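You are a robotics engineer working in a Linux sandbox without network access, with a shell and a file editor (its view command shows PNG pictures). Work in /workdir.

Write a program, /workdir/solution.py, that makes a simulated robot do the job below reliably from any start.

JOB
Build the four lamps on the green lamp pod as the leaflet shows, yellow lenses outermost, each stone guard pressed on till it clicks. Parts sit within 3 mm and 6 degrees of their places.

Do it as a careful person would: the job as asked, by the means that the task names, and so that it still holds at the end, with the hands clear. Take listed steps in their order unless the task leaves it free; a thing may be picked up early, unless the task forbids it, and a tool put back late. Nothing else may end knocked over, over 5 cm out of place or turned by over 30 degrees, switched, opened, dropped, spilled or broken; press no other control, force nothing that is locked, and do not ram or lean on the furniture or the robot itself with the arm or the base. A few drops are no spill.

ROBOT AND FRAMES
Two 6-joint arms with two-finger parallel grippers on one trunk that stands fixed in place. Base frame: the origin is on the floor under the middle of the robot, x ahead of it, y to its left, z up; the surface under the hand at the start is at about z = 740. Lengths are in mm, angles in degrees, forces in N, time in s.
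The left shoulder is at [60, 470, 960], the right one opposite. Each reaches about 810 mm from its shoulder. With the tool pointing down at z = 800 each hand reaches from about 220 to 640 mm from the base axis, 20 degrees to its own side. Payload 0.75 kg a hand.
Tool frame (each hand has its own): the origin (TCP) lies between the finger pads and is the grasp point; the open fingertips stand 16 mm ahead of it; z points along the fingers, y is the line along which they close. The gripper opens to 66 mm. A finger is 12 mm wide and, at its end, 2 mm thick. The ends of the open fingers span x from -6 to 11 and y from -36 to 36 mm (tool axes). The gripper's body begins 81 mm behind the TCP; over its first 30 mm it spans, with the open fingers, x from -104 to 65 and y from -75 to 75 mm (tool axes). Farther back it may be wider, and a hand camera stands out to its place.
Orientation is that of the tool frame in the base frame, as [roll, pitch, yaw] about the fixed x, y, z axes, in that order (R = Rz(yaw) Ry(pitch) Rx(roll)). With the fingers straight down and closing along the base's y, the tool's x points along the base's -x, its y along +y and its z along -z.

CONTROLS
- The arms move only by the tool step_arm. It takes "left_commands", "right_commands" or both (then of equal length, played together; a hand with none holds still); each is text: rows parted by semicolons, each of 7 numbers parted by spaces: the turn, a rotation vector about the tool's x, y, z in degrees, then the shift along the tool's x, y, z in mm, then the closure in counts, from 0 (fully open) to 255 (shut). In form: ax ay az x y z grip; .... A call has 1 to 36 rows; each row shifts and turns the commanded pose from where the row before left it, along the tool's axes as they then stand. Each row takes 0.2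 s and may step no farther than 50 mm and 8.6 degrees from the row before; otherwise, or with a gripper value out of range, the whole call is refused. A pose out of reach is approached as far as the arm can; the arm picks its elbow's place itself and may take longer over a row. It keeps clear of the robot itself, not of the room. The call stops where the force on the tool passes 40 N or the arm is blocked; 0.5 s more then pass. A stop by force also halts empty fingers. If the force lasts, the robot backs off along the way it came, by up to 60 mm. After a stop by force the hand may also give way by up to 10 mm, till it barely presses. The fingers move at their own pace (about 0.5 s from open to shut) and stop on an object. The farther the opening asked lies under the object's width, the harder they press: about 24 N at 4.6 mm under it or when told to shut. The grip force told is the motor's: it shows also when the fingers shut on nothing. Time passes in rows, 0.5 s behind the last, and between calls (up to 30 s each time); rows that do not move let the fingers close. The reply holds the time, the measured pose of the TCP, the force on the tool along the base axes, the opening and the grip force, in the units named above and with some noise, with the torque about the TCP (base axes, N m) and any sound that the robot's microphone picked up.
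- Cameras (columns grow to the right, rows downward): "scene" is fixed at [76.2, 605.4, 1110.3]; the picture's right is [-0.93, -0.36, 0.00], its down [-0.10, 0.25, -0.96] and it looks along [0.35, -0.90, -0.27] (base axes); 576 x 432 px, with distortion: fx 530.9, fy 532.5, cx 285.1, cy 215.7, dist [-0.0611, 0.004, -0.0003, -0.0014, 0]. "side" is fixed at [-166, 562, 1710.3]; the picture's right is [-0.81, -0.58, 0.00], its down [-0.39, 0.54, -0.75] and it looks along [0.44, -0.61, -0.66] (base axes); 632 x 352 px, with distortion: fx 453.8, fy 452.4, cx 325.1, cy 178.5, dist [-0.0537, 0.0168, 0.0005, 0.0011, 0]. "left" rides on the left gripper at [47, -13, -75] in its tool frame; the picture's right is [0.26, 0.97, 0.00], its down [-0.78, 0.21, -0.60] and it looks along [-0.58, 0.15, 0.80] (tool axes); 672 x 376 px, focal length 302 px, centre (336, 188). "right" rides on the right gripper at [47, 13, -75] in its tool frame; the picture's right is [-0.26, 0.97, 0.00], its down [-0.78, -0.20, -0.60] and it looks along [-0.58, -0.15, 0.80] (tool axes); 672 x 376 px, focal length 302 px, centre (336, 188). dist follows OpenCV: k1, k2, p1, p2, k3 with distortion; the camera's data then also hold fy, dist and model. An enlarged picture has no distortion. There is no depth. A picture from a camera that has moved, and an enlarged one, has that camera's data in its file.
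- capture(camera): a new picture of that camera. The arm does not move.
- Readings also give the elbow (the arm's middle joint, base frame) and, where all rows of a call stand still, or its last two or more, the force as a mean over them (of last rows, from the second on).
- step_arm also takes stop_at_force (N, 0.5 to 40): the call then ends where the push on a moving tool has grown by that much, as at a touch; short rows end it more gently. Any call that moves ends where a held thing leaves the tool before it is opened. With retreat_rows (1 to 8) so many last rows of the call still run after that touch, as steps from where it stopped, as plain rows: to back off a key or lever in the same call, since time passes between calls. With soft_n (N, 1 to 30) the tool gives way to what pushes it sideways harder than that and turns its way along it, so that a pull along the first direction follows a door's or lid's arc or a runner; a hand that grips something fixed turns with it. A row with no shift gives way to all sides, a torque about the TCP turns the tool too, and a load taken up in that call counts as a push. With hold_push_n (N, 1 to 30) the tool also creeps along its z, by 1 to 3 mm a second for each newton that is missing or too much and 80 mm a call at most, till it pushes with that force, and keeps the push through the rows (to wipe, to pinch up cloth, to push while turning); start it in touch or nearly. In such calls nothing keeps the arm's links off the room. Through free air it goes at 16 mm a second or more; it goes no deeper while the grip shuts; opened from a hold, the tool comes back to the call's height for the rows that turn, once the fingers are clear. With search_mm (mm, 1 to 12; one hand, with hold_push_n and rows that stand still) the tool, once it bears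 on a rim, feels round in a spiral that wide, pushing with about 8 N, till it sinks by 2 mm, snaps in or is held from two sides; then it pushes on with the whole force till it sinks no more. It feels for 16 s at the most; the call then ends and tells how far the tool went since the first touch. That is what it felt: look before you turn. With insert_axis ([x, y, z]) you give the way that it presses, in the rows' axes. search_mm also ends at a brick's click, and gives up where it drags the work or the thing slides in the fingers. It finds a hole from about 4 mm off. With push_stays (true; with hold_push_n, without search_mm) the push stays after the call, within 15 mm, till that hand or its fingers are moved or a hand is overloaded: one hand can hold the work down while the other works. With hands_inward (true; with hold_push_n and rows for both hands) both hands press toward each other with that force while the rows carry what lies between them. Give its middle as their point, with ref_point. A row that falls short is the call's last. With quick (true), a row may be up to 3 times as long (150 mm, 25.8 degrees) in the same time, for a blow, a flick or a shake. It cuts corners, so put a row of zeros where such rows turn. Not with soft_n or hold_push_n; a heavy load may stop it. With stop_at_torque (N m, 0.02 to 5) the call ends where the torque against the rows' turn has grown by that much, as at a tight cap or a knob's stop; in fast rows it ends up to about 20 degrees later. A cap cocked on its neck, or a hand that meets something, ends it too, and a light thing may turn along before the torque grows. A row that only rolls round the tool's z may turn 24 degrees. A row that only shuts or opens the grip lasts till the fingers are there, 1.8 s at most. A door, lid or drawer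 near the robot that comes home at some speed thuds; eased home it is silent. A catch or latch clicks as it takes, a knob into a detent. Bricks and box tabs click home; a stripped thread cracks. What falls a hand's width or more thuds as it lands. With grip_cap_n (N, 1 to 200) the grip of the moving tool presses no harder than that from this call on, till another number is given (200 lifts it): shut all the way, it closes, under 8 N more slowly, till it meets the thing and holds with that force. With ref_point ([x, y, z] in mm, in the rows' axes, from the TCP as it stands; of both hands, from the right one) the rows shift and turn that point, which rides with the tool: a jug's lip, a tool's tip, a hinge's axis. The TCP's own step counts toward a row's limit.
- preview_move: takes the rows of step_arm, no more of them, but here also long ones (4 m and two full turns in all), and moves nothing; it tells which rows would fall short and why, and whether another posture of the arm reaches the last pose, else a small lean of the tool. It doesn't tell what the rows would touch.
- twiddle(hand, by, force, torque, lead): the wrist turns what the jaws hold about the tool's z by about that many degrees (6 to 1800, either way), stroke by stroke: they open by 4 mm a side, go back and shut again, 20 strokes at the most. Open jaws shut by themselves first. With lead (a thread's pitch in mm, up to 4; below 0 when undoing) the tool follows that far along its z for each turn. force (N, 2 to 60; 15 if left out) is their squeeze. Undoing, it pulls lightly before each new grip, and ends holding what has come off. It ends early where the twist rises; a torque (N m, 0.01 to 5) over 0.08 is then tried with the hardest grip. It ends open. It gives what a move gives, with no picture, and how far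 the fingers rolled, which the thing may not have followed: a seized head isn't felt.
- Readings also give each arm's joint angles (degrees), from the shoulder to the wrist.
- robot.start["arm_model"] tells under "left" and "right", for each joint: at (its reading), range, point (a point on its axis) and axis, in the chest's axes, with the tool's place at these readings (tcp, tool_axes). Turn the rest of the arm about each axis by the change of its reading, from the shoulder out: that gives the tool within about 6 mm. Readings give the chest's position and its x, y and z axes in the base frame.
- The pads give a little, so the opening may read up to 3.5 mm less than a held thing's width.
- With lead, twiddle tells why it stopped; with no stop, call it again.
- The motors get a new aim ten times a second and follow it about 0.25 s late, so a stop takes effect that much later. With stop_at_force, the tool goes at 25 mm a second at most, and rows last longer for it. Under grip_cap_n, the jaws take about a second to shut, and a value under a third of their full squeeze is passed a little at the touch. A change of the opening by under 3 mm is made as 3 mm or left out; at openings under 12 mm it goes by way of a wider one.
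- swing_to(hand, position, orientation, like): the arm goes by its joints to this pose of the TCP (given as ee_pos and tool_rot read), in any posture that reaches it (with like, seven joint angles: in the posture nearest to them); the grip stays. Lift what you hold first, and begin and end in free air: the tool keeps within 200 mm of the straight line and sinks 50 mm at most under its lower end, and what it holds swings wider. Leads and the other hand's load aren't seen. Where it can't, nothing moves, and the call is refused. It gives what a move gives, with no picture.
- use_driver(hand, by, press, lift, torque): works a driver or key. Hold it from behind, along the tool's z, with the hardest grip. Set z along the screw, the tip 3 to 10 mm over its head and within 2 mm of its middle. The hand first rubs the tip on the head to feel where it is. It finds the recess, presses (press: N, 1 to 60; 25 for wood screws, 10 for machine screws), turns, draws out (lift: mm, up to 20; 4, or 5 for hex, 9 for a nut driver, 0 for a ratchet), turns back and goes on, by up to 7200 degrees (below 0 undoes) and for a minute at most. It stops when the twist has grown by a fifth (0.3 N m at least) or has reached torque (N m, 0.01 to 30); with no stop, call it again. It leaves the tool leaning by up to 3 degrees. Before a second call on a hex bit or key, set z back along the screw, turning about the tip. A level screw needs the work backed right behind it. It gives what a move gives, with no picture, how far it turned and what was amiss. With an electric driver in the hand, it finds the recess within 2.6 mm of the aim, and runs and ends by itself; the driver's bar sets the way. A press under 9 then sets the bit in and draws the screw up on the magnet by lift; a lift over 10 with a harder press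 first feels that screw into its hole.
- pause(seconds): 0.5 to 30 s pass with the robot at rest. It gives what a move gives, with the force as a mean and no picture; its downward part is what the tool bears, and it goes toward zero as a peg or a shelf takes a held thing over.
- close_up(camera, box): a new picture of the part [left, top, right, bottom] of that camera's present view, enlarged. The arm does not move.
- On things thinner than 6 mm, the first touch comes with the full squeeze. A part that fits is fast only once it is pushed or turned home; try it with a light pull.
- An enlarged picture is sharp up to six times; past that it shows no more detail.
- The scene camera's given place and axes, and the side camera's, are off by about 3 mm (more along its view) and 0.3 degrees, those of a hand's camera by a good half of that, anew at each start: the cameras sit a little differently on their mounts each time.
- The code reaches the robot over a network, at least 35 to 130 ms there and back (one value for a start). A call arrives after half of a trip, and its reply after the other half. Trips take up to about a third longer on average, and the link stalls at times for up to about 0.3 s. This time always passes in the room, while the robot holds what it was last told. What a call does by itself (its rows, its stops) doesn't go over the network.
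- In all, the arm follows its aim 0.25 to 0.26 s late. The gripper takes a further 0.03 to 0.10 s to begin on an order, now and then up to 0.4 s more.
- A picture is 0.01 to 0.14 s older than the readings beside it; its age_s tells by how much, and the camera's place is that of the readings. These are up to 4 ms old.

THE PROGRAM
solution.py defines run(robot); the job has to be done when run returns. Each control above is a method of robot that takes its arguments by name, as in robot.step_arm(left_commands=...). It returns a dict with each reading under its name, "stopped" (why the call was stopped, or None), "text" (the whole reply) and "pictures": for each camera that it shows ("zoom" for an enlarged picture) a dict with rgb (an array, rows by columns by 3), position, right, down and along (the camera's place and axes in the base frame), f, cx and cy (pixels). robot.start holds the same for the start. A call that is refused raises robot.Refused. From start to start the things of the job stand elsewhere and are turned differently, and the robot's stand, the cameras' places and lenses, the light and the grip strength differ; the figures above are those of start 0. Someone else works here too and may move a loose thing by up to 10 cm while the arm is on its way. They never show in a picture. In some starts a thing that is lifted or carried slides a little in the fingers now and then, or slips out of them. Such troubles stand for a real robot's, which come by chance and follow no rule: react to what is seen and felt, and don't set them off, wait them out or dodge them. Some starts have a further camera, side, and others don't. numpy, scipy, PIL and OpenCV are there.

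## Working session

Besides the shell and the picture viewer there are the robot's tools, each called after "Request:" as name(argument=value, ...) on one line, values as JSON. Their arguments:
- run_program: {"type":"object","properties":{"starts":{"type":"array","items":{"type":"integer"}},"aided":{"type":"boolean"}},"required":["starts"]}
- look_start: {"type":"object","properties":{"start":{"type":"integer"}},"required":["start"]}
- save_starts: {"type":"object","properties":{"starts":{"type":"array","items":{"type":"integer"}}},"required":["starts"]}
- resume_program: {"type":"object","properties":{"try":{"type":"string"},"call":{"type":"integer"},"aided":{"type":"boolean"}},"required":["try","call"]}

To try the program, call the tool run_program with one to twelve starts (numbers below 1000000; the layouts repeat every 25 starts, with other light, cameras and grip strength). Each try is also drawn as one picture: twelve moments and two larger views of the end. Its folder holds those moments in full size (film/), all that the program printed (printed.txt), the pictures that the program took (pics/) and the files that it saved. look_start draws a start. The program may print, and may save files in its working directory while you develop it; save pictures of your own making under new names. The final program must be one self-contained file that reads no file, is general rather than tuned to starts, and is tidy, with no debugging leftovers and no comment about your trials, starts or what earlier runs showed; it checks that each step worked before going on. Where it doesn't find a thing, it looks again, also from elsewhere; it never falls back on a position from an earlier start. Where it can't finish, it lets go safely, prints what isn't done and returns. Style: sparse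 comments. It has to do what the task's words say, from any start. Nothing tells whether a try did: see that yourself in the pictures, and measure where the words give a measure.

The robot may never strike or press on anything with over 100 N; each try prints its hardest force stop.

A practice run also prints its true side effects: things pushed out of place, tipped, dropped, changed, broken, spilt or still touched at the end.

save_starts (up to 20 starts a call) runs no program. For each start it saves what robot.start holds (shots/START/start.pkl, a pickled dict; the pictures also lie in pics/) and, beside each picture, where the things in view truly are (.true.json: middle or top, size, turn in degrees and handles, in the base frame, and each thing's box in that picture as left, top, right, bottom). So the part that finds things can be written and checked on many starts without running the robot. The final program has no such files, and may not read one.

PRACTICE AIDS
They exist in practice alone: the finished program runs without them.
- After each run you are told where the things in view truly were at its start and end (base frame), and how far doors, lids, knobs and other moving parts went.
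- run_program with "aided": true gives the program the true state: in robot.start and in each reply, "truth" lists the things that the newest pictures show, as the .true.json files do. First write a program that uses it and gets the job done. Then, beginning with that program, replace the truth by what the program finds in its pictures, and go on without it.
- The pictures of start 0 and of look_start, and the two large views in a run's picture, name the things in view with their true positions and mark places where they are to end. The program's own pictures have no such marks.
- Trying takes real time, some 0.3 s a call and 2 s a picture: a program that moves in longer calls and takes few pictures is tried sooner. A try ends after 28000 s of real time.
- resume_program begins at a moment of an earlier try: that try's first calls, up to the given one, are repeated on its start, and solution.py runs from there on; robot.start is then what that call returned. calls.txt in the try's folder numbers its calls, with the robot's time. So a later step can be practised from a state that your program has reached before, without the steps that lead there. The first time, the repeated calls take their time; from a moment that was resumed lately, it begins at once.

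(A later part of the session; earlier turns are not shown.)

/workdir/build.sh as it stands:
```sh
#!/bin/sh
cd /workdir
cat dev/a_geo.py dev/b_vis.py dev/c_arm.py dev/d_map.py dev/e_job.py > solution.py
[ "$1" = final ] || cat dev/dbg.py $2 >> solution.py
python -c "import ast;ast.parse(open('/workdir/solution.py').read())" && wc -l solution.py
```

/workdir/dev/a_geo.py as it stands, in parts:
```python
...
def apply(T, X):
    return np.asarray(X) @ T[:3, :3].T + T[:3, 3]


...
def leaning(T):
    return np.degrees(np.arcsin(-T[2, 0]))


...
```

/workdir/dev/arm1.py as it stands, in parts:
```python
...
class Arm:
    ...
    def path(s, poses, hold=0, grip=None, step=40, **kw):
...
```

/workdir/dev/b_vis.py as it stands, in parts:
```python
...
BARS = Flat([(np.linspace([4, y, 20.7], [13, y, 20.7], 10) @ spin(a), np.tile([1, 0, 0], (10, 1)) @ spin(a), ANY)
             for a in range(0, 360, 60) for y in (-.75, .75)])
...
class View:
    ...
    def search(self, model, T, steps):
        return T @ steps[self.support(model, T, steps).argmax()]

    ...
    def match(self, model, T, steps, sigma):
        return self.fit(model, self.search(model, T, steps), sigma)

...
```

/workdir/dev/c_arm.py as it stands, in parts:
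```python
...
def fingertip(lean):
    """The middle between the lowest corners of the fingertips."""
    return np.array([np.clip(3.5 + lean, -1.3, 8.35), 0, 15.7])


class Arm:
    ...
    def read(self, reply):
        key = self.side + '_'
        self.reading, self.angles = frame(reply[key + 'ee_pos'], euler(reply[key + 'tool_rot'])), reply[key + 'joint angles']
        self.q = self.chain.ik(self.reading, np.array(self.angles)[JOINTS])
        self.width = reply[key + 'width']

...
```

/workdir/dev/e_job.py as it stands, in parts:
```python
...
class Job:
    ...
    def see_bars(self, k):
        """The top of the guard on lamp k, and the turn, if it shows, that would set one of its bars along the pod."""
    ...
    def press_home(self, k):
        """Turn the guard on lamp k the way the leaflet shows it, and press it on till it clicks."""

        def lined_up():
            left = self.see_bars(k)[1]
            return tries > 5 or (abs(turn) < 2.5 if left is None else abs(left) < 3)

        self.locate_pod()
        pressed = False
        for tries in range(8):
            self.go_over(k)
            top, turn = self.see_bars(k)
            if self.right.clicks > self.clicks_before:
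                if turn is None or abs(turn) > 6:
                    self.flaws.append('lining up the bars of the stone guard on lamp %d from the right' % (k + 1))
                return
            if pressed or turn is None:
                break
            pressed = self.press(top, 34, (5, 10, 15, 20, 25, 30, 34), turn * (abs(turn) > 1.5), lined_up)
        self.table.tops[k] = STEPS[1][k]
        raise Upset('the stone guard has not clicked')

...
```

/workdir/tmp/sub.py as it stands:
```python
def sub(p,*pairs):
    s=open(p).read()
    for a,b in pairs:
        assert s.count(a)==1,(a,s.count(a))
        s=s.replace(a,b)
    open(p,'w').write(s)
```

```bash
cd /workdir && python - <<'E'
import glob,re,numpy as np
for d in sorted(glob.glob('runs/03[458]_start*/log.txt')):
    L=open(d).read().split('\n'); out=[]
    for i,l in enumerate(L):
        m=re.match(r'\s+BARS (\d) .*\] (\S+) lean (\d+)',l)
        if m and L[i-2].strip().startswith('press') and not L[i+1].startswith('PUT') :
            j=i-2
            # only the in-place look: next line is press
            nxt=[x for x in L[i+1:i+3] if x.strip().startswith('press')]
            if nxt:
                p=[float(x) for x in re.search(r'\[(.*?)\]',L[j]).group(1).split()]
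                out.append('%s%s:(%.1f %.1f %.1f)'%(m.group(1),'N' if m.group(2)=='none' else '',*p))
    print(d[5:16],' '.join(out))
E
```

```text
034_start56 3:(3.3 1.8 22.9) 2:(4.4 0.9 22.6) 1:(3.8 0.6 22.1) 0:(0.4 2.0 22.4)
034_start57 3:(4.0 1.1 22.8) 2:(2.3 1.9 22.3) 1:(4.2 0.9 22.3) 0:(3.1 3.1 22.7)
034_start58 3:(1.3 1.1 22.7) 2:(1.5 1.5 22.2) 1:(1.0 1.2 21.8) 0:(2.6 1.9 22.1)
034_start59 3:(-2.1 1.8 22.4) 2:(2.1 5.4 21.9) 1:(2.0 -0.5 22.4) 0:(3.6 2.0 22.1)
034_start60 3:(-1.0 1.0 22.2) 2:(1.8 1.4 21.9) 1:(2.2 1.6 21.8) 0:(2.6 1.8 22.2)
034_start87 3N:(2.6 4.6 18.3) 2:(2.3 0.8 22.9) 1:(1.0 1.7 22.9) 0:(0.8 1.7 22.9)
035_start12 3:(0.9 1.0 1.6) 3:(0.6 0.5 1.5) 3:(0.4 -0.5 1.4) 3:(-0.3 -1.1 1.3) 3:(-0.3 1.2 1.7) 3N:(-1.7 -5.0 -2.8) 3:(1.0 -0.9 1.2) 2:(0.2 0.1 1.7) 2:(1.5 0.5 1.6) 2:(0.9 0.5 1.4) 1:(1.0 0.5 1.5) 0:(-0.9 -0.0 1.8)
035_start57 3:(0.1 -0.2 0.3) 3:(1.3 0.7 0.6) 3:(0.7 -0.8 0.6) 3:(-0.1 -0.1 0.2) 3:(0.5 -0.3 0.4) 3:(0.5 0.6 0.4) 3:(-0.4 -0.3 0.4) 2:(1.5 0.5 0.5) 2:(0.2 1.2 0.8) 2:(0.2 -1.0 0.8) 1:(1.5 0.4 1.0)
035_start87 3:(-0.7 -0.6 1.4) 3:(-0.6 -1.4 0.9) 3:(0.0 0.3 1.1) 3N:(-0.7 2.5 -2.8) 3:(-0.7 -0.2 1.4) 3N:(-0.1 -0.1 -2.6) 3:(0.7 -0.3 1.0) 2:(-1.0 0.1 1.1) 2:(0.2 0.5 1.2) 2:(-0.1 0.2 1.2) 1:(-0.7 0.9 1.5) 0:(0.1 0.1 1.6)
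038_start57 
038_start87 
```

```bash
cd /workdir && python - <<'E'
import sys; sys.path.insert(0,'tmp')
from sub import sub
sub('dev/e_job.py',
("""        def lined_up():
            left = self.see_bars(k)[1]
            return tries > 5 or (abs(turn) < 2.5 if left is None else abs(left) < 3)
""","""        def ready():
            left, hand = self.see_bars(k)[1], self.right.pose
            on_rim = apply(hand, fingertip(leaning(hand)))[2] > top[2] - 1.5
            return tries > 5 or on_rim and (abs(turn) < 2.5 if left is None else abs(left) < 3)
"""),
("turn * (abs(turn) > 1.5), lined_up)","turn * (abs(turn) > 1.5), ready)"))
E
./build.sh && rm -rf old/dev_040 && cp -r dev old/dev_040
```

```text
1663 solution.py
```

Request:
run_program(starts=[82,112,61,63,64,66,68,50])

```text
start 82: the program ran to its end; ended at 902 s after 456 calls; force stops 0; side effects: none; picture: runs/040_start82/film.png
truly, at the start (base frame, mm): reflector middle [467.0, 64.0, 746.0], turned 76.0 degrees; yellow lamp lens middle [601.0, 65.0, 746.0], turned 61.0 degrees; reflector middle [371.0, 15.0, 746.0], turned -152.0 degrees; white lamp lens middle [325.0, -76.0, 746.0], turned 23.0 degrees; reflector middle [377.0, 131.0, 746.0], turned 20.0 degrees; white lamp lens middle [565.0, -352.0, 746.0], turned 148.0 degrees; reflector middle [460.0, -42.0, 746.0], turned -148.0 degrees; yellow lamp lens middle [388.0, -181.0, 746.0], turned -126.0 degrees; stone guard middle [435.0, -429.0, 750.0], turned 49.0 degrees; stone guard middle [474.0, -211.0, 750.0], turned 161.0 degrees; stone guard middle [531.0, -3.0, 750.0], turned -162.0 degrees; stone guard middle [426.0, -280.0, 750.0], turned 83.0 degrees; red terminal middle [467.0, 145.0, 767.0],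 turned -90.0 degrees; green cell middle [455.0, 227.0, 759.0], turned -90.0 degrees; lamp pod middle [565.0, -160.0, 755.0], turned -90.0 degrees; black terminal middle [513.0, 145.0, 767.0], turned -90.0 degrees
truly, at the end (base frame, mm): reflector middle [576.0, -173.0, 766.0], turned 54.0 degrees; yellow lamp lens middle [577.0, -227.0, 772.0], turned -32.0 degrees; reflector middle [575.0, -65.0, 766.0], turned -168.0 degrees; white lamp lens middle [575.0, -119.0, 772.0], turned 3.0 degrees; reflector middle [576.0, -227.0, 766.0], turned -24.0 degrees; white lamp lens middle [576.0, -173.0, 772.0], turned 165.0 degrees; reflector middle [575.0, -119.0, 766.0], turned -159.0 degrees; yellow lamp lens middle [575.0, -65.0, 772.0], turned -132.0 degrees; stone guard middle [575.0, -120.0, 771.0], turned 90.0 degrees; stone guard middle [575.0, -66.0, 771.0], turned 152.0 degrees; stone guard middle [577.0, -228.0, 771.0], turned 151.0 degrees; stone guard middle [576.0, -174.0, 771.0], turned 90.0 degrees; cell strap middle [375.0, 340.0, 749.0], turned -90.0 degrees; green cell middle [455.0, 453.0, 759.0], turned -90.0 degrees; green cell middle [455.0, 407.0, 759.0], turned -90.0 degrees; cell link middle [457.0, 535.0, 766.0], turned -90.0 degrees
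All four lamps are built, and each stone guard has clicked.

start 112: the program ran to its end; ended at 791 s after 425 calls; force stops 0; side effects: none; picture: runs/040_start112/film.png
truly, at the start (base frame, mm): reflector middle [434.0, 77.0, 746.0], turned -42.0 degrees; yellow lamp lens middle [650.0, -336.0, 746.0], turned -93.0 degrees; reflector middle [468.0, -116.0, 746.0], turned 29.0 degrees; white lamp lens middle [577.0, -239.0, 746.0], turned -38.0 degrees; reflector middle [473.0, -249.0, 746.0], turned 37.0 degrees; white lamp lens middle [467.0, -59.0, 746.0], turned -4.0 degrees; reflector middle [520.0, -178.0, 746.0], turned 51.0 degrees; yellow lamp lens middle [604.0, 41.0, 746.0], turned 4.0 degrees; stone guard middle [583.0, -87.0, 750.0], turned 153.0 degrees; stone guard middle [397.0, -221.0, 750.0], turned -100.0 degrees; stone guard middle [469.0, -365.0, 750.0], turned -58.0 degrees; stone guard middle [561.0, -351.0, 750.0], turned 143.0 degrees; red terminal middle [567.0, 145.0, 767.0], turned -90.0 degrees; green cell middle [555.0, 227.0, 759.0], turned -90.0 degrees; black terminal middle [613.0, 145.0, 767.0], turned -90.0 degrees; terminal board middle [612.0, 145.0, 746.0], turned -90.0 degrees
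truly, at the end (base frame, mm): reflector middle [663.0, -69.0, 766.0], turned -101.0 degrees; yellow lamp lens middle [663.0, -70.0, 772.0], turned -78.0 degrees; reflector middle [663.0, -177.0, 766.0], turned 17.0 degrees; white lamp lens middle [663.0, -178.0, 772.0], turned -37.0 degrees; reflector middle [662.0, -232.0, 766.0], turned 25.0 degrees; white lamp lens middle [663.0, -123.0, 772.0], turned -17.0 degrees; reflector middle [663.0, -124.0, 766.0], turned 1.0 degrees; yellow lamp lens middle [663.0, -232.0, 772.0], turned -50.0 degrees; stone guard middle [664.0, -69.0, 771.0], turned 149.0 degrees; stone guard middle [663.0, -231.0, 771.0], turned -91.0 degrees; stone guard middle [663.0, -177.0, 771.0], turned -31.0 degrees; stone guard middle [663.0, -123.0, 771.0], turned 149.0 degrees; cell strap middle [475.0, 340.0, 749.0], turned -90.0 degrees; green cell middle [555.0, 453.0, 759.0], turned -90.0 degrees; green cell middle [555.0, 407.0, 759.0], turned -90.0 degrees; green cell middle [555.0, 361.0, 759.0], turned -90.0 degrees
All four lamps are built, and each stone guard has clicked.

start 61: the program ran to its end; ended at 745 s after 416 calls; force stops 0; side effects: none; picture: runs/040_start61/film.png
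truly, at the start (base frame, mm): reflector middle [315.0, -47.0, 746.0], turned -107.0 degrees; yellow lamp lens middle [387.0, 76.0, 746.0], turned 106.0 degrees; reflector middle [485.0, -262.0, 746.0], turned -158.0 degrees; white lamp lens middle [343.0, -255.0, 746.0], turned 85.0 degrees; reflector middle [582.0, 80.0, 746.0], turned -103.0 degrees; white lamp lens middle [412.0, -197.0, 746.0], turned -18.0 degrees; reflector middle [333.0, -104.0, 746.0], turned -116.0 degrees; yellow lamp lens middle [363.0, 12.0, 746.0], turned 114.0 degrees; stone guard middle [320.0, -373.0, 750.0], turned -42.0 degrees; stone guard middle [461.0, -96.0, 750.0], turned -5.0 degrees; stone guard middle [437.0, -22.0, 750.0], turned 63.0 degrees; stone guard middle [421.0, -352.0, 750.0], turned 46.0 degrees; red terminal middle [467.0, 145.0, 767.0], turned -90.0 degrees; black terminal middle [513.0, 145.0, 767.0], turned -90.0 degrees; terminal board middle [512.0, 145.0, 746.0], turned -90.0 degrees; green cell middle [455.0, 227.0, 759.0], turned -90.0 degrees
truly, at the end (base frame, mm): reflector middle [569.0, -67.0, 766.0], turned -128.0 degrees; yellow lamp lens middle [569.0, -229.0, 772.0], turned 114.0 degrees; reflector middle [569.0, -176.0, 766.0], turned -154.0 degrees; white lamp lens middle [569.0, -176.0, 772.0], turned 77.0 degrees; reflector middle [569.0, -229.0, 766.0], turned -121.0 degrees; white lamp lens middle [569.0, -121.0, 772.0], turned -23.0 degrees; reflector middle [569.0, -121.0, 766.0], turned -135.0 degrees; yellow lamp lens middle [569.0, -67.0, 772.0], turned 95.0 degrees; stone guard middle [569.0, -229.0, 771.0], turned 29.0 degrees; stone guard middle [569.0, -175.0, 771.0], turned -31.0 degrees; stone guard middle [569.0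, -67.0, 771.0], turned 31.0 degrees; stone guard middle [569.0, -121.0, 771.0], turned 89.0 degrees; cell strap middle [375.0, 340.0, 749.0], turned -90.0 degrees; green cell middle [455.0, 407.0, 759.0], turned -90.0 degrees; green cell middle [455.0, 361.0, 759.0], turned -90.0 degrees; cell board middle [455.0, 340.0, 746.0], turned -90.0 degrees
All four lamps are built, and each stone guard has clicked.

start 63: the program ran to its end; ended at 821 s after 444 calls; force stops 0; side effects: none; picture: runs/040_start63/film.png
truly, at the start (base frame, mm): reflector middle [376.0, 21.0, 746.0], turned 98.0 degrees; yellow lamp lens middle [471.0, -245.0, 746.0], turned -149.0 degrees; reflector middle [395.0, -127.0, 746.0], turned -68.0 degrees; white lamp lens middle [311.0, -159.0, 746.0], turned 69.0 degrees; reflector middle [474.0, 21.0, 746.0], turned -146.0 degrees; white lamp lens middle [465.0, -160.0, 746.0], turned 125.0 degrees; reflector middle [402.0, 115.0, 746.0], turned -40.0 degrees; yellow lamp lens middle [545.0, -4.0, 746.0], turned -35.0 degrees; stone guard middle [412.0, -338.0, 750.0], turned -66.0 degrees; stone guard middle [370.0, -472.0, 750.0], turned 40.0 degrees; stone guard middle [464.0, -69.0, 750.0], turned -175.0 degrees; stone guard middle [555.0, -471.0, 750.0], turned 82.0 degrees; red terminal middle [467.0, 145.0, 767.0], turned -90.0 degrees; lamp pod middle [565.0, -160.0, 755.0], turned -90.0 degrees; black terminal middle [513.0, 145.0, 767.0], turned -90.0 degrees; green cell middle [455.0, 227.0, 759.0], turned -90.0 degrees
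truly, at the end (base frame, mm): reflector middle [572.0, -125.0, 766.0], turned 76.0 degrees; yellow lamp lens middle [574.0, -71.0, 772.0], turned -143.0 degrees; reflector middle [574.0, -71.0, 766.0], turned -77.0 degrees; white lamp lens middle [572.0, -125.0, 772.0], turned 51.0 degrees; reflector middle [570.0, -179.0, 766.0], turned -168.0 degrees; white lamp lens middle [569.0, -179.0, 772.0], turned 106.0 degrees; reflector middle [568.0, -233.0, 766.0], turned -77.0 degrees; yellow lamp lens middle [568.0, -233.0, 772.0], turned -77.0 degrees; stone guard middle [567.0, -233.0, 771.0], turned -33.0 degrees; stone guard middle [572.0, -125.0, 771.0], turned 86.0 degrees; stone guard middle [574.0, -71.0, 771.0], turned 149.0 degrees; stone guard middle [570.0, -179.0, 771.0], turned 87.0 degrees; cell strap middle [375.0, 340.0, 749.0], turned -90.0 degrees; green cell middle [455.0, 407.0, 759.0], turned -90.0 degrees; green cell middle [455.0, 361.0, 759.0], turned -90.0 degrees; cell board middle [455.0, 340.0, 746.0], turned -90.0 degrees
Upset: the white lens is not where it was
All four lamps are built, and each stone guard has clicked.

start 64: the program ran to its end; ended at 768 s after 424 calls; force stops 0; side effects: none; picture: runs/040_start64/film.png
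truly, at the start (base frame, mm): reflector middle [337.0, 124.0, 746.0], turned 178.0 degrees; yellow lamp lens middle [333.0, -190.0, 746.0], turned 9.0 degrees; reflector middle [439.0, -48.0, 746.0], turned -74.0 degrees; white lamp lens middle [565.0, 23.0, 746.0], turned 176.0 degrees; reflector middle [286.0, -3.0, 746.0], turned 100.0 degrees; white lamp lens middle [401.0, 38.0, 746.0], turned 177.0 degrees; reflector middle [381.0, -109.0, 746.0], turned 147.0 degrees; yellow lamp lens middle [316.0, -328.0, 746.0], turned -139.0 degrees; stone guard middle [434.0, -477.0, 750.0], turned -72.0 degrees; stone guard middle [430.0, -275.0, 750.0], turned -145.0 degrees; stone guard middle [283.0, 76.0, 750.0], turned -172.0 degrees; stone guard middle [407.0, -180.0, 750.0], turned -75.0 degrees; red terminal middle [417.0, 145.0, 767.0], turned -90.0 degrees; lamp pod middle [515.0, -160.0, 755.0], turned -90.0 degrees; black terminal middle [463.0, 145.0, 767.0], turned -90.0 degrees; green cell middle [405.0, 227.0, 759.0], turned -90.0 degrees
truly, at the end (base frame, mm): reflector middle [522.0, -232.0, 766.0], turned 139.0 degrees; yellow lamp lens middle [513.0, -71.0, 772.0], turned -4.0 degrees; reflector middle [519.0, -178.0, 766.0], turned -85.0 degrees; white lamp lens middle [519.0, -178.0, 772.0], turned 154.0 degrees; reflector middle [516.0, -125.0, 766.0], turned 80.0 degrees; white lamp lens middle [516.0, -125.0, 772.0], turned 167.0 degrees; reflector middle [513.0, -71.0, 766.0], turned 144.0 degrees; yellow lamp lens middle [522.0, -232.0, 772.0], turned -139.0 degrees; stone guard middle [513.0, -70.0, 771.0], turned -26.0 degrees; stone guard middle [519.0, -178.0, 771.0], turned -147.0 degrees; stone guard middle [522.0, -232.0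, 771.0], turned 152.0 degrees; stone guard middle [516.0, -124.0, 771.0], turned -87.0 degrees; cell strap middle [325.0, 340.0, 749.0], turned -90.0 degrees; cell board middle [405.0, 340.0, 746.0], turned -90.0 degrees; green cell middle [405.0, 315.0, 759.0], turned -90.0 degrees; green cell middle [405.0, 269.0, 759.0], turned -90.0 degrees
All four lamps are built, and each stone guard has clicked.

start 66: the program ran to its end; ended at 741 s after 425 calls; force stops 0; side effects: none; picture: runs/040_start66/film.png
truly, at the start (base frame, mm): reflector middle [305.0, 36.0, 746.0], turned 150.0 degrees; yellow lamp lens middle [478.0, -11.0, 746.0], turned -13.0 degrees; reflector middle [196.0, -74.0, 746.0], turned -114.0 degrees; white lamp lens middle [364.0, -34.0, 746.0], turned 106.0 degrees; reflector middle [226.0, 43.0, 746.0], turned 58.0 degrees; white lamp lens middle [229.0, -167.0, 746.0], turned -126.0 degrees; reflector middle [302.0, -67.0, 746.0], turned -173.0 degrees; yellow lamp lens middle [461.0, 63.0, 746.0], turned 117.0 degrees; stone guard middle [393.0, -504.0, 750.0], turned -88.0 degrees; stone guard middle [374.0, -229.0, 750.0], turned -73.0 degrees; stone guard middle [500.0, -331.0, 750.0], turned -64.0 degrees; stone guard middle [307.0, -349.0, 750.0], turned -56.0 degrees; lamp pod middle [465.0, -160.0, 755.0], turned -90.0 degrees; red terminal middle [367.0, 145.0, 767.0], turned -90.0 degrees; black terminal middle [413.0, 145.0, 767.0], turned -90.0 degrees; green cell middle [355.0, 227.0, 759.0], turned -90.0 degrees
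truly, at the end (base frame, mm): reflector middle [472.0, -63.0, 766.0], turned 133.0 degrees; yellow lamp lens middle [472.0, -62.0, 772.0], turned -13.0 degrees; reflector middle [478.0, -224.0, 766.0], turned -91.0 degrees; white lamp lens middle [474.0, -117.0, 772.0], turned 97.0 degrees; white lamp lens middle [475.0, -171.0, 772.0], turned -133.0 degrees; reflector middle [474.0, -117.0, 766.0], turned 174.0 degrees; yellow lamp lens middle [479.0, -224.0, 772.0], turned 103.0 degrees; stone guard middle [474.0, -116.0, 771.0], turned -28.0 degrees; stone guard middle [476.0, -170.0, 771.0], turned -88.0 degrees; stone guard middle [472.0, -62.0, 771.0], turned -29.0 degrees; stone guard middle [478.0, -224.0, 771.0], turned -28.0 degrees; green cell middle [355.0, 453.0, 759.0], turned -90.0 degrees; green cell middle [355.0, 407.0, 759.0], turned -90.0 degrees; green cell middle [355.0, 361.0, 759.0], turned -90.0 degrees; cell strap middle [275.0, 340.0, 749.0], turned -90.0 degrees; cell board middle [355.0, 340.0, 746.0], turned -90.0 degrees
All four lamps are built, and each stone guard has clicked.

start 68: the program ran to its end; ended at 678 s after 411 calls; force stops 0; side effects: none; picture: runs/040_start68/film.png
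truly, at the start (base frame, mm): reflector middle [329.0, -4.0, 746.0], turned -179.0 degrees; yellow lamp lens middle [506.0, -453.0, 746.0], turned 34.0 degrees; reflector middle [305.0, -205.0, 746.0], turned 122.0 degrees; white lamp lens middle [387.0, -244.0, 746.0], turned -80.0 degrees; reflector middle [219.0, 47.0, 746.0], turned -20.0 degrees; white lamp lens middle [359.0, -138.0, 746.0], turned 88.0 degrees; reflector middle [543.0, -97.0, 746.0], turned -90.0 degrees; yellow lamp lens middle [276.0, -116.0, 746.0], turned -87.0 degrees; stone guard middle [312.0, -267.0, 750.0], turned 92.0 degrees; stone guard middle [389.0, -318.0, 750.0], turned 89.0 degrees; stone guard middle [311.0, -330.0, 750.0], turned -166.0 degrees; stone guard middle [270.0, -450.0, 750.0], turned 87.0 degrees; red terminal middle [367.0, 95.0, 767.0], turned -90.0 degrees; black terminal middle [413.0, 95.0, 767.0], turned -90.0 degrees; terminal board middle [412.0, 95.0, 746.0], turned -90.0 degrees; cell link middle [459.0, 95.0, 766.0], turned -90.0 degrees
truly, at the end (base frame, mm): reflector middle [469.0, -111.0, 766.0], turned 167.0 degrees; yellow lamp lens middle [469.0, -112.0, 772.0], turned 85.0 degrees; reflector middle [472.0, -165.0, 766.0], turned 114.0 degrees; white lamp lens middle [475.0, -220.0, 772.0], turned -82.0 degrees; reflector middle [478.0, -273.0, 766.0], turned -19.0 degrees; white lamp lens middle [472.0, -165.0, 772.0], turned 70.0 degrees; reflector middle [475.0, -220.0, 766.0], turned -96.0 degrees; yellow lamp lens middle [478.0, -273.0, 772.0], turned -124.0 degrees; stone guard middle [469.0, -111.0, 771.0], turned 94.0 degrees; stone guard middle [472.0, -165.0, 771.0], turned 93.0 degrees; stone guard middle [475.0, -219.0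, 771.0], turned -148.0 degrees; stone guard middle [478.0, -273.0, 771.0], turned 95.0 degrees; cell link middle [357.0, 485.0, 766.0], turned -90.0 degrees; green cell middle [355.0, 403.0, 759.0], turned -90.0 degrees; green cell middle [355.0, 357.0, 759.0], turned -90.0 degrees; green cell middle [355.0, 311.0, 759.0], turned -90.0 degrees
All four lamps are built, and each stone guard has clicked.

start 50: the program ran to its end; ended at 800 s after 448 calls; force stops 0; side effects: none; picture: runs/040_start50/film.png
truly, at the start (base frame, mm): reflector middle [333.0, -109.0, 746.0], turned -87.0 degrees; yellow lamp lens middle [446.0, -280.0, 746.0], turned 95.0 degrees; reflector middle [566.0, 116.0, 746.0], turned -74.0 degrees; white lamp lens middle [520.0, 15.0, 746.0], turned -176.0 degrees; reflector middle [413.0, -142.0, 746.0], turned -99.0 degrees; white lamp lens middle [410.0, -74.0, 746.0], turned 150.0 degrees; reflector middle [312.0, -298.0, 746.0], turned 133.0 degrees; yellow lamp lens middle [281.0, -38.0, 746.0], turned 173.0 degrees; stone guard middle [328.0, -222.0, 750.0], turned -170.0 degrees; stone guard middle [544.0, -373.0, 750.0], turned 180.0 degrees; stone guard middle [373.0, -447.0, 750.0], turned 115.0 degrees; stone guard middle [292.0, -161.0, 750.0], turned -180.0 degrees; red terminal middle [417.0, 145.0, 767.0], turned -90.0 degrees; black terminal middle [463.0, 145.0, 767.0], turned -90.0 degrees; terminal board middle [462.0, 145.0, 746.0], turned -90.0 degrees; cell link middle [509.0, 145.0, 766.0], turned -90.0 degrees
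truly, at the end (base frame, mm): reflector middle [522.0, -112.0, 766.0], turned -94.0 degrees; yellow lamp lens middle [520.0, -58.0, 772.0], turned 126.0 degrees; reflector middle [525.0, -220.0, 766.0], turned -135.0 degrees; white lamp lens middle [524.0, -166.0, 772.0], turned 162.0 degrees; reflector middle [520.0, -58.0, 766.0], turned -95.0 degrees; white lamp lens middle [522.0, -111.0, 772.0], turned 149.0 degrees; reflector middle [523.0, -166.0, 766.0], turned 136.0 degrees; yellow lamp lens middle [525.0, -220.0, 772.0], turned 137.0 degrees; stone guard middle [524.0, -166.0, 771.0], turned 151.0 degrees; stone guard middle [520.0, -58.0, 771.0], turned -147.0 degrees; stone guard middle [522.0, -112.0, 771.0], turned 151.0 degrees; stone guard middle [525.0, -220.0, 771.0], turned 153.0 degrees; green cell middle [405.0, 407.0, 759.0], turned -90.0 degrees; cell strap middle [325.0, 340.0, 749.0], turned -90.0 degrees; cell link middle [407.0, 535.0, 766.0], turned -90.0 degrees; green cell middle [405.0, 361.0, 759.0], turned -90.0 degrees
All four lamps are built, and each stone guard has clicked.
```

```bash
cd /workdir && python tmp/sum.py 040 | grep -v "no place to look" | cut -c1-200; grep -h "travel miss" runs/040_*/log.txt | cut -c1-200; grep -c BARS runs/040_*/log.txt
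```

```text
== 040_start50 12 puts, last PUT guard 0 snaps 4 pod moved [5, 16, 1] END call 448 t 807 relays 2 left
    reflector 1 : again #25 place [ 505.9 -150.3  760.2] tilt 0.3 cov 0.90 0.44
== 040_start61 12 puts, last PUT guard 0 snaps 4 pod moved [3, 9, 0] END call 416 t 792 relays 1 left
== 040_start63 13 puts, last PUT guard 0 snaps 4 pod moved [6, 7, -3] END call 444 t 870 relays 1 left
    white 1 : UPSET the white lens is not where it was call 183
== 040_start64 12 puts, last PUT guard 0 snaps 4 pod moved [0, 6, 2] END call 424 t 774 relays 1 left
== 040_start66 12 puts, last PUT guard 0 snaps 4 pod moved [7, 12, 0] END call 425 t 764 relays 1 left
    reflector 0 : again #27 place [ 469.1 -164.9  760.5] tilt 0.3 cov 0.96 0.29
== 040_start68 12 puts, last PUT guard 0 snaps 4 pod moved [7, 16, 2] END call 411 t 759 relays 1 
    reflector 0 : held moved [-0.4  0.1 -4.7  0.1 -3.9 -0. ] #30 [28. 41. 53. 64. 64. 54. 33. 25. 28.]
    guard 0 : again #77 place [ 464.8 -184.3  759.9] tilt 0.1 cov 0.65 0.06
== 040_start82 12 puts, last PUT guard 0 snaps 4 pod moved [8, 11, -1] END call 456 t 896 relays 3 left
== 040_start112 12 puts, last PUT guard 0 snaps 4 pod moved [-3, 8, -2] END call 425 t 850 relays 1 left
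travel miss [ 0.1  0.2 -1.8] [1.4 1.1 3.3] [4. 4. 9.] glides [2 1 2 3 1 1 1 3 1 1 1 1 2 1 2 1 2 1]
travel miss [-0.2 -0.  -1.2] [1.3 0.9 2.6] [4.3 2.8 8.6] glides [1 1 2 4 1 1 2 1 1 1 1 2 1 1 3 2 2 1 2 1]
travel miss [ 0.1 -0.3 -1.4] [1.4 1.1 2.6] [5.9 4.1 8.7] glides [1 2 2 2 1 1 1 2 2 1 1 1 2 2 1 2 3 1]
travel miss [ 0.2  0.3 -1.3] [1.2 0.7 2.7] [ 4.6  3.6 10.5] glides [1 1 1 1 2 2 1 2 1 1 1 1 2 1 1 1 1 2 1]
travel miss [-0.4  0.1 -1.4] [1.2 0.9 2.7] [ 3.4  3.3 13.3] glides [1 1 1 1 2 1 2 1 1 2 1 1 1 1 2 1 1 1]
travel miss [-0.2  0.5 -0.8] [1.1 0.9 2.2] [2.9 3.9 7.2] glides [2 2 1 2 1 1 2 2 1 1 1 1 2 1 1 1 3 1]
travel miss [-0.  -0.4 -0.3] [1.3 0.8 1.7] [4.3 2.3 5. ] glides [1 2 2 1 1 1 1 1 2 1 2 4 2 1 2 1 2 1]
travel miss [ 0.1 -0.3 -1.4] [1.2 1.2 3. ] [ 3.9  3.6 11.3] glides [2 1 2 1 1 1 2 1 1 2 1 3 1 1 2 1 2 1 1 1 1 1]
runs/040_start112/log.txt:12
runs/040_start50/log.txt:12
runs/040_start61/log.txt:12
runs/040_start63/log.txt:14
runs/040_start64/log.txt:12
runs/040_start66/log.txt:12
runs/040_start68/log.txt:12
runs/040_start82/log.txt:12
```

View /workdir/runs/040_start82/film.png

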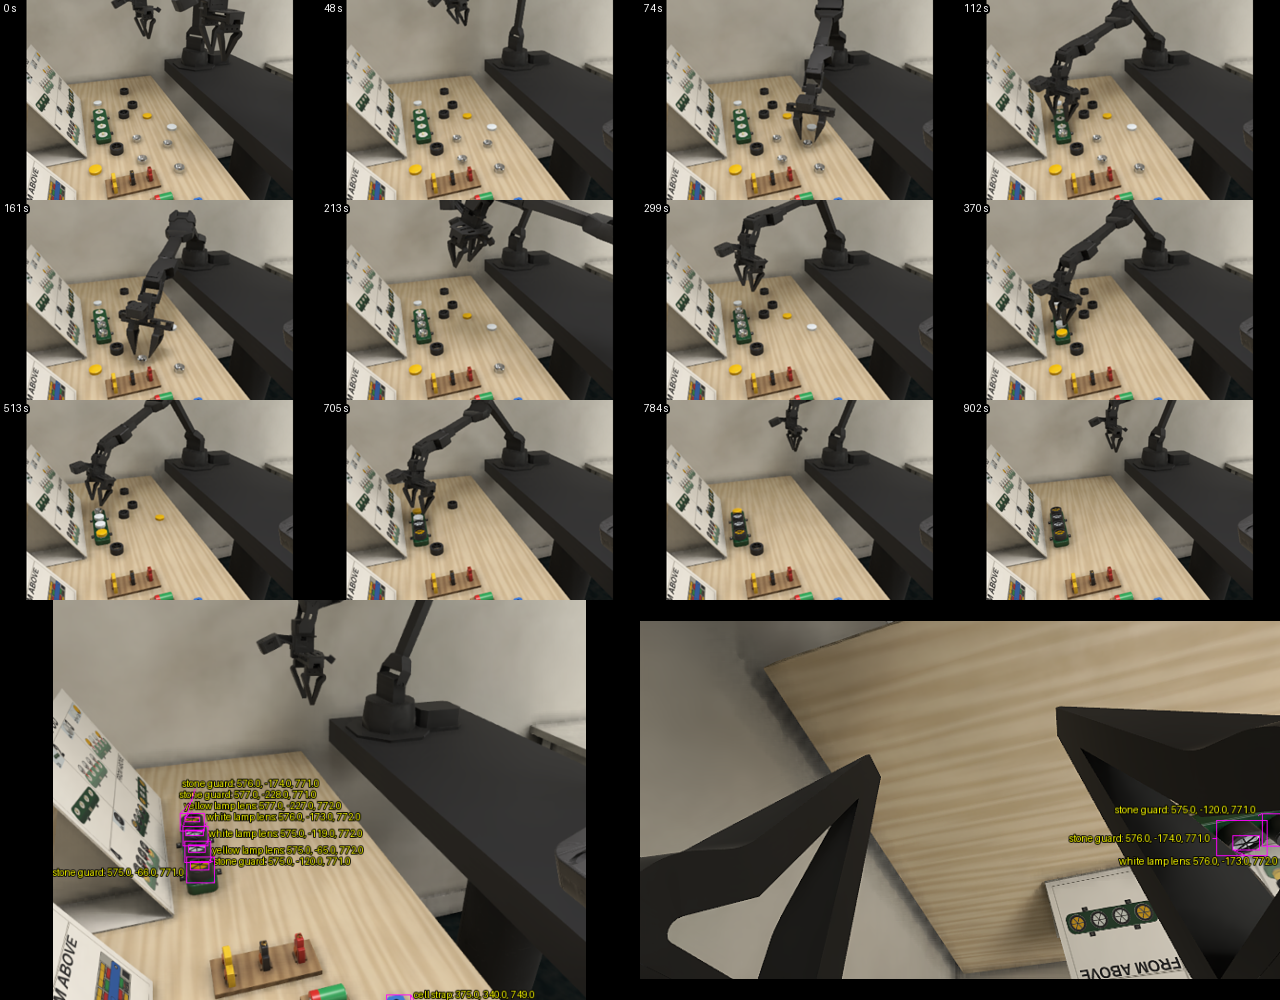

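```bash
cd /workdir && cat dev/b_vis.py
```

```text
# Colour weights whose sum falls across an edge from inside to outside; ANY takes either sense.
GAMMA = 2.2
ANY = (0, 0, 0)
DARK = (-.4, -.4, -.4)
RED = (1, 0, 0)
BLUE = (0, 0, 1)
AMBER = (.6, .2, -1)
BLACK = (.35, -1, -.1)
GREEN = (-1, .9, 0)


def silhouette(cloud, T, n):
    """Points and directions along the outline of a convex body at pose T."""
    cam = apply(T, cloud)
    flat = (cam[:, :2] / cam[:, 2:] * 1000).astype(np.float32)
    hull = cv2.convexHull(flat, returnPoints=False).ravel()
    hull = np.r_[hull, hull[0]]
    length = np.r_[0, np.cumsum(norm(np.diff(flat[hull], axis=0), axis=1))]
    at = np.linspace(0, length[-1], n, endpoint=False)
    X = np.column_stack([np.interp(at, length, cloud[hull, i]) for i in range(3)])
    return X, np.roll(X, -1, 0) - np.roll(X, 1, 0)


class Shape:
    """A body of revolution: its convex profile, further circles that show as edges, and those that mark its two faces."""

    def __init__(self, profile, contrast, circles, marks, clear_up_to=99):
        self.contrast, self.circles, self.marks, self.clear_up_to = contrast, circles, marks, clear_up_to
        self.radius = max(r for r, h in profile)
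        self.height = max(h for r, h in profile)
        self.middle = self.height / 2 * UP
        self.cloud = np.vstack([ring(r, h, 64) for r, h in profile])

    def outline(self, T):
        eye = inv(T)[:3, 3]
        X, along = silhouette(self.cloud, T, 72)
        clear = (X[:, 2] < self.clear_up_to) | (eye[2] < self.height)
        parts = [(X[clear], along[clear], self.contrast)]
        for r, h, near_only, contrast in self.circles if eye[2] > 0 else [(self.radius, 0, True, ANY)]:
            X = ring(r, h)
            if near_only:
                X = X[X[:, :2] @ eye[:2] > r * r + .25 * r * norm(eye[:2])]
            parts.append((X, np.cross(X, UP) * np.sign(eye[2] - h), contrast))
        return parts

    def face(self, T):
        """The marks of the face that is turned to the camera, as far as its opening shows them."""
        eye = inv(T)[:3, 3]
        top, parts = eye[2] > self.middle[2], []
        for r, h in self.marks[int(top)]:
            X = ring(r, h)
            opening = X + (eye - X) * (self.height * top - h) / (eye[2] - h)
            X = X[norm(opening[:, :2], axis=1) < self.radius - 1.5]
            parts.append((X, np.cross(X, UP), ANY))
        return Flat(parts)


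class Flat:
    """Fixed edges, each as points, directions and contrast."""

    radius, height = 5, 10

    def __init__(self, parts):
        self.parts = parts

    def outline(self, T):
        return self.parts


class Pod:
    """The pod's body and its four places, each showing what was last put on it. Reflectors show too faintly to help."""

    CLOUD = np.vstack([X + np.sign(X) * [9.5, 92.5, 0] for X in
                       (ring(r, h, 64) @ spin(2.8) for r, h in ((15, -20), (15, -2.5), (14.25, -.75), (12.5, 0)))])

    def __init__(self, tops):
        self.tops = tops

    def outline(self, T):
        X, along = silhouette(self.CLOUD, T, 200)
        parts = [(X[X[:, 2] > -12], along[X[:, 2] > -12], GREEN)]
        for y, kind in zip(SOCKETS, self.tops):
            offset = np.array([0, y, SEAT[kind]])
            if kind != 'reflector':
                parts += [(X + offset, along, contrast) for X, along, contrast in SHAPES[kind].outline(T @ frame(offset))]
        return parts


def finger_edges(width, side):
    """The tip's corners and the directions of the two edges that run back from them."""
    y = side * width / 2
    return (np.array([8.35, y + side * 2.6, 15.7]), np.array([.207, side * .414, -1]),
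            np.array([8.35, y, 15.7]), np.array([-1.3, y, 15.8]), np.array([-.356, side * .097, -1]))


def finger_outline(width):
    parts = []
    for side in (-1, 1):
        outer, along_outer, near, far, along_far = finger_edges(width, side)
        for start, span, n, sense in ((outer, along_outer * 30, 24, 1), (far, along_far * 45, 24, -1), (near, far - near, 8, -1)):
            k = np.linspace(.15, .85, n)[:, None]
            parts.append((start + k * span, np.tile(span * sense * side, (n, 1)), DARK))
    return Flat(parts)


def finger_cloud(width, side, length=62):
    outer, along_outer, near, far, along_far = finger_edges(width, side)
    inner = np.array([.207, side * .097, -1])
    back = np.array([-.356, side * .414, -1])
    return np.array([outer, near, far, outer + length * along_outer, near + length * inner,
                     far + length * along_far, far + length * back])


LENS = [(17.45, 0)] + [(r, 12 - 3 * (r / 17.45) ** 2) for r in (17.45, 15, 12, 8, 2)]
SHAPES = {
    'socket': Flat([(ring(15, 0), np.cross(ring(15, 0), UP), RED)]),
    'reflector': Shape([(14.5, 0), (14.95, .5), (14.95, 12.3), (14.3, 13)], ANY, [(14.3, 13, False, BLUE), (13.8, 13, False, DARK)], ([(4, 0)], [(4, 2)]), 11.5),
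    'yellow': Shape(LENS, AMBER, [(17.45, 9, True, ANY)], ([(15.2, .7), (15.2, 7.2)], [])),
    'white': Shape(LENS, ANY, [(17.45, 9, True, BLUE)], ([(15.2, .7), (15.2, 7.2)], [])),
    'guard': Shape([(20.4, 0), (20.85, .5), (20.85, 20.5), (20.4, 21)], BLACK, [(15, 21, False, ANY)], ([(18, 0), (15, 20)], [(15, 21)])),
}
BARS = Flat([(np.linspace([4, y, 20.7], [13, y, 20.7], 10) @ spin(a), np.tile([1, 0, 0], (10, 1)) @ spin(a), ANY)
             for a in range(0, 360, 60) for y in (-.75, .75)])
# Heights of the parts' bases over the pod's top, and of the rims that the next part has to pass.
SEAT = {'socket': 0, 'reflector': 0, 'yellow': 6.5, 'white': 6.5, 'guard': 0}
RIM = {'socket': 9, 'reflector': 13, 'yellow': 15.5, 'white': 15.5}


class Fit:
    def __init__(self, view, local, cover, seen, cov, edges):
        self.local, self.cover, self.seen, self.cov, self.edges = local, cover, seen, cov, edges
        self.world = view.pose @ local
        self.p = self.world[:3, 3]


class View:
    """One picture of a hand camera, with the camera's pose and what the fingers hide."""

    def __init__(self, picture, pose, q):
        self.pose, self.q = pose, q
        self.f = picture['f']
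        self.centre = np.array([picture['cx'], picture['cy']]) - .5
        self.raw = picture['rgb']
        self.light = cv2.GaussianBlur((self.raw.astype(np.float32) / 255) ** GAMMA, (0, 0), .8)
        self.rgb = 255 * self.light ** (1 / GAMMA)
        self.size = np.array(self.raw.shape[1::-1])
        self.noise = 1.5 + 2 * np.median(norm(self.rgb[2:] - self.rgb[:-2], axis=2))
        self.hidden = np.zeros(self.raw.shape[:2], np.uint8)

    def hull(self, cloud):
        return cv2.convexHull(np.clip(self.project(cloud), -5000, 5000).astype(np.int32))

    def hide(self, cloud, margin):
        hull = self.hull(cloud)
        cv2.fillConvexPoly(self.hidden, hull, 1)
        cv2.polylines(self.hidden, [hull], True, 1, 2 * margin)

    def project(self, cam):
        return cam[..., :2] / np.maximum(cam[..., 2:], 1) * self.f + self.centre

    def pixel(self, X):
        return self.project(apply(inv(self.pose), X))

    def ground(self, uv, z):
        uv = np.asarray(uv, float)
        rays = np.concatenate([(uv - self.centre) / self.f, np.ones_like(uv[..., :1])], -1) @ self.pose[:3, :3].T
        return self.pose[:3, 3] + rays * (z - self.pose[2, 3]) / np.minimum(rays[..., 2:], -.05)

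    def visible(self, uv):
        inside = ((uv > 3) & (uv < self.size - 4)).all(-1)
        at = np.clip(uv, 0, self.size - 1).astype(int)
        return inside & (self.hidden[at[..., 1], at[..., 0]] == 0)

    def sample(self, uv, linear=False):
        uv = uv.astype(np.float32)
        return cv2.remap(self.light if linear else self.rgb, uv[..., 0], uv[..., 1], cv2.INTER_LINEAR, borderMode=cv2.BORDER_REPLICATE)

    def tones(self, uv=None):
        """Warmth, greenness and brightness, as logarithms."""
        rgb = self.rgb if uv is None else self.sample(uv[None])[0]
        return np.log(rgb + 4) @ np.array([[1, -1, 0], [0, 2, 1], [-1, -1, 0]], np.float32)

    def sharpen(self, uv, normal):
        """Edge points moved to where the light, which blurs linearly, changes most."""
        s = np.arange(-2, 2.1, .5)
        for _ in range(2):
            line = uv[:, None] + s[:, None] * normal[:, None]
            drop = self.sample(line - .5 * normal[:, None], True) - self.sample(line + .5 * normal[:, None], True)
            drop = (drop * drop[:, 3:6].sum(1, keepdims=True)).sum(2)
            w = np.maximum(drop - .4 * drop.max(1, keepdims=True), 1e-12)
            uv = uv + normal * np.clip(w @ s / w.sum(1), -.6, .6)[:, None]
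        return uv

    def strength(self, uv, normal, contrast, reach=1.):
        drop = self.sample(uv - reach * normal) - self.sample(uv + reach * normal)
        return np.where(contrast.any(-1), (drop * contrast).sum(-1), .7 * norm(drop, axis=-1))

    def outline(self, model, T):
        parts = model.outline(T)
        X = np.vstack([p[0] for p in parts])
        along = np.vstack([p[1] for p in parts])
        contrast = np.vstack([np.tile(p[2], (len(p[0]), 1)) for p in parts]).astype(np.float32)
        uv = self.project(apply(T, X))
        d = self.project(apply(T, X + .01 * along)) - uv
        return X, uv, np.c_[d[:, 1], -d[:, 0]] / (norm(d, axis=1)[:, None] + 1e-9), contrast

    def support(self, model, T, steps, blur=2.):
        """How well edges bear out each of the poses T @ step."""
        X, _, normal, contrast = self.outline(model, T)
        scores = []
        for batch in np.array_split(T @ steps, 1 + len(steps) // 4000):
            uv = self.project(X @ batch[:, :3, :3].transpose(0, 2, 1) + batch[:, None, :3, 3])
            edge = np.maximum(self.strength(uv, normal, contrast, blur), 0)
            scores.append(np.where(self.visible(uv), edge / (edge + 1.5 * blur * self.noise), .3).mean(1))
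        return np.concatenate(scores)

    def search(self, model, T, steps):
        return T @ steps[self.support(model, T, steps).argmax()]

    def fit(self, model, prior, sigma, start=None, ranges=(6, 4, 2.5, 2)):
        """Pull the model's outline onto the edges. Poses are in the camera's frame; sigma is in the body's."""
        T = prior if start is None else start
        weight = np.diag(np.asarray(sigma, float) ** -2)
        for reach in ranges:
            X, uv, normal, contrast = self.outline(model, T)
            shown = self.visible(uv)
            s = np.arange(-reach - 1.5, reach + 1.6, .5)
            line = uv[:, None] + s[:, None] * normal[:, None]
            edge = self.strength(line, normal[:, None], contrast[:, None]) * self.visible(line)
            peak = (edge[:, 1:-1] >= edge[:, :-2]) & (edge[:, 1:-1] > edge[:, 2:]) & (edge[:, :-2] * edge[:, 2:] > 0)
            merit = np.sqrt(np.maximum(edge[:, 1:-1], 0)) * peak * np.exp(-.5 * (s[1:-1] / reach) ** 2)
            i, rows = merit.argmax(1) + 1, np.arange(len(X))
            b = edge[rows, i]
            found = shown & (merit.max(1) > 0) & (b > self.noise)
            target = self.sharpen(line[rows, i], normal)
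            X, normal, target, trust = X[found], normal[found], target[found], (b / (b + 2 * self.noise))[found]

            def gaps(pose):
                return ((self.project(apply(pose, X)) - target) * normal).sum(1)

            for scale in (reach, reach / 2, reach / 4):
                gap = gaps(T)
                jac = np.column_stack([(gaps(T @ twist(d)) - gap) / .01 for d in .01 * np.eye(6)])
                w = trust / (1 + (gap / scale) ** 2) ** 2
                cov = np.linalg.inv(jac.T * w @ jac + weight)
                T = T @ twist(-cov @ (jac.T * w @ gap + weight @ untwist(inv(prior) @ T)))
        good = abs(gaps(T)) < 1
        return Fit(self, T, good.sum() / max(shown.sum(), 1), shown.mean(), cov, (uv[shown], target[good]))

    def match(self, model, T, steps, sigma):
        return self.fit(model, self.search(model, T, steps), sigma)

    def marking(self, shape, T):
        """How clearly the marks of that face show which pose T turns to the camera."""
        face = shape.face(T)
        return self.support(face, T, grid((.3, .3), (.3, .3)), 1.).max() if sum(len(part[0]) for part in face.parts) > 10 else .36

    def bar_heading(self, T):
        """Which way one of the three bars of a guard at pose T runs, or None if they do not show."""
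        poses = [T @ frame(R=spin(turn)) for turn in range(60)]
        scores = np.array([self.support(BARS, pose, grid((.5, .25), (.5, .25)), 1.).max() for pose in poses])
        return heading(self.pose @ poses[scores.argmax()]) if scores.max() > np.median(scores) + .15 else None


def grid(*spans):
    """Poses over all combinations of (half range, step) along and about the axes."""
    axes = [np.arange(-round(r / s), round(r / s) + 1) * s for r, s in spans] + [[0]] * (6 - len(spans))
    d = np.stack(np.meshgrid(*axes), -1).reshape(-1, 6)
    steps = np.tile(np.eye(4), (len(d), 1, 1))
    steps[:, :3, :3] = Rotation.from_rotvec(d[:, 3:], degrees=True).as_matrix()
    steps[:, :3, 3] = d[:, :3]
    return steps


def find_pose(views, shape, p, floor):
    """The pose, any way up, of a part with its middle near p, or None if outline and marks do not bear one out."""

    def sunk(poses):
        X = shape.cloud[::8] @ np.swapaxes(poses[..., :3, :3], -1, -2) + poses[..., None, :3, 3]
        return np.maximum((floor(X) - X[..., 2]).max(-1) - 2.5, 0)

    def improve(T, steps, blur):
        steps = frame(shape.middle) @ steps @ frame(-shape.middle)
        score = np.mean([view.support(shape, inv(view.pose) @ T, steps, blur * view.f / norm(view.pose[:3, 3] - p))
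                         for view in views], 0) - .02 * sunk(T @ steps)
        return score.max(), T @ steps[score.argmax()]

    results = []
    for angle in range(0, 181, 18):
        turns = np.linspace(0, 360, max(1, round(18 * np.sin(np.radians(angle)))), endpoint=False)
        starts = [frame(p, spin(turn) @ rot([0, angle, 0])) @ frame(-shape.middle) for turn in turns]
        rough = max((improve(T, grid(*[(10, 2.5)] * 3), 1.6) for T in starts), key=lambda r: r[0])[1]
        for T in (rough, rough @ frame(2 * shape.middle, rot([180, 0, 0]))):
            for size in (2, 1):
                T = improve(T, grid(*[(1.4 * size, 1.4 * size)] * 3, *[(6 * size, 3 * size)] * 2), .7 * size)[1]
            for _ in range(2):
                fits = [view.match(shape, inv(view.pose) @ T, grid((3, .6), (3, .6), (3, 3)), [2, 2, 2, 2, 2, .01]) for view in views]
                T = T @ twist(np.mean([untwist(inv(T) @ fit.world) for fit in fits], 0))
            cover, marks = np.mean([(fit.cover, view.marking(shape, fit.local)) for view, fit in zip(views, fits)], 0)
            cover -= .05 * sunk(T)
            results.append((cover + 2 * marks + .08 * (tilt(T) < 10), cover, T))
    merit, cover, T = max(results, key=lambda r: r[0])
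    return T if cover > .5 and merit > 1.45 else None


def find_pod(view):
    """The rough pose of the nearest green bar of the pod's size that lies on wood, and that wood's colour."""
    r, g, b = view.rgb.transpose(2, 0, 1)
    green = ((g > 1.25 * r + 3) & (g > 1.05 * b)).astype(np.uint8)
    green = cv2.morphologyEx(green, cv2.MORPH_CLOSE, np.ones((3, 3)))
    found = []
    for contour in cv2.findContours(green, cv2.RETR_EXTERNAL, cv2.CHAIN_APPROX_NONE)[0]:
        centre, sides, turn = cv2.minAreaRect(view.ground(contour[:, 0], TABLE + 11)[:, :2].astype(np.float32))
        scale = max(sides) / POD_LENGTH
        if .85 < scale < 1.2 and 42 < min(sides) / scale < 90 and view.visible(contour[:, 0]).mean() > .96:
            turn = (turn + 90 * (sides[0] > sides[1]) + 90) % 180 - 90
            eye = view.pose[:3, 3]
            T = frame(eye + (np.r_[centre, TABLE + 11] - eye) / scale + 9 * UP, spin(turn))
            around = np.array([[x, y, -20] for x in (-60, -50, -40, 55) for y in range(-110, 111, 10)])
            wood = np.median(view.tones(view.pixel(apply(T, around))), 0)[:2]
            if wood[0] > .15:
                found.append((T, wood))
    return min(found, key=lambda f: f[0][0, 3], default=(None, None))


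class Sorting:
    """A view's pixels sorted by colour, as told against the table's."""

    def __init__(self, view, wood):
        self.view = view
        tone = view.tones()
        like = (abs(tone[..., :2] - wood) < [.13, .1]).all(2) & (view.hidden == 0) & (view.rgb[..., 1] > 50)
        warm, green, bright = (tone - (np.median(tone[like], 0) if like.any() else [*wood, 5])).transpose(2, 0, 1)
        self.bare = (abs(warm) < .14) & (abs(green) < .1) & (bright > -.65) & (bright < .4)
        self.amber = (warm > .45) & (green > 0)
        self.dark = (bright < -.45) & (warm < .2) & (green < .2) & ~self.bare
        self.pale = (bright > -.45) & (warm < -.1) & (green < .2)

    def share(self, mask, X):
        uv = self.view.pixel(X)
        at = uv[self.view.visible(uv)].round().astype(int)
        return mask[at[:, 1], at[:, 0]].mean() if len(at) else 0

    def kind_at(self, T):
        """What the colours say that a part at pose T is."""
        top = apply(T, np.vstack([ring(r, 11, 24) for r in (3, 6, 9, 12)]))
        edge = apply(T, np.vstack([ring(r, 10, 24) for r in (11, 13)]))
        if max(self.share(self.amber, top), self.share(self.amber, edge)) > .6:
            return 'yellow'
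        if self.share(self.dark, top) > .63:
            return 'guard'
        bright = self.view.tones(self.view.pixel(top))[:, 2]
        pale, mottled = self.share(self.pale, top), np.median(abs(bright - np.roll(bright, 3))) > .05
        return 'reflector' if mottled and pale > .3 else 'white' if pale > .8 else None

    def blobs(self):
        """Where on the table patches of about a part's size lie."""
        view, found = self.view, []
        for mask in (~self.bare, self.amber, self.dark, self.pale):
            mask = cv2.morphologyEx((mask & (view.hidden == 0)).astype(np.uint8), cv2.MORPH_CLOSE, np.ones((3, 3)))
            for contour in cv2.findContours(mask, cv2.RETR_LIST, cv2.CHAIN_APPROX_NONE)[0]:
                centre, sides, _ = cv2.minAreaRect(view.ground(contour[:, 0], TABLE + 9)[:, :2].astype(np.float32))
                if min(sides) > 20 and max(sides) < 80 and all(norm(centre - p[:2]) > 8 for p in found):
                    found.append(np.r_[centre, TABLE])
        return found

    def identify(self, p):
        """The kind and place of the loose part near p, or None."""
        view, kind = self.view, self.kind_at(frame(p))
        if kind:
            shape = SHAPES[kind]
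            start = view.search(shape, inv(view.pose) @ frame(p), grid((6, 1), (6, 1)))
            fit = view.fit(shape, start, [5, 5, 5, 1, 1, .01], ranges=(3, 2, 1.5))
            cover = fit.cover + .3 * (kind == 'reflector')
            free = max(self.share(self.bare, fit.p + ring(shape.radius + gap, 4)) for gap in (14, 22))
            if fit.seen > .75 and min(cover, free) > .55 and cover + free > 1.4:
                return kind, fit.p
```

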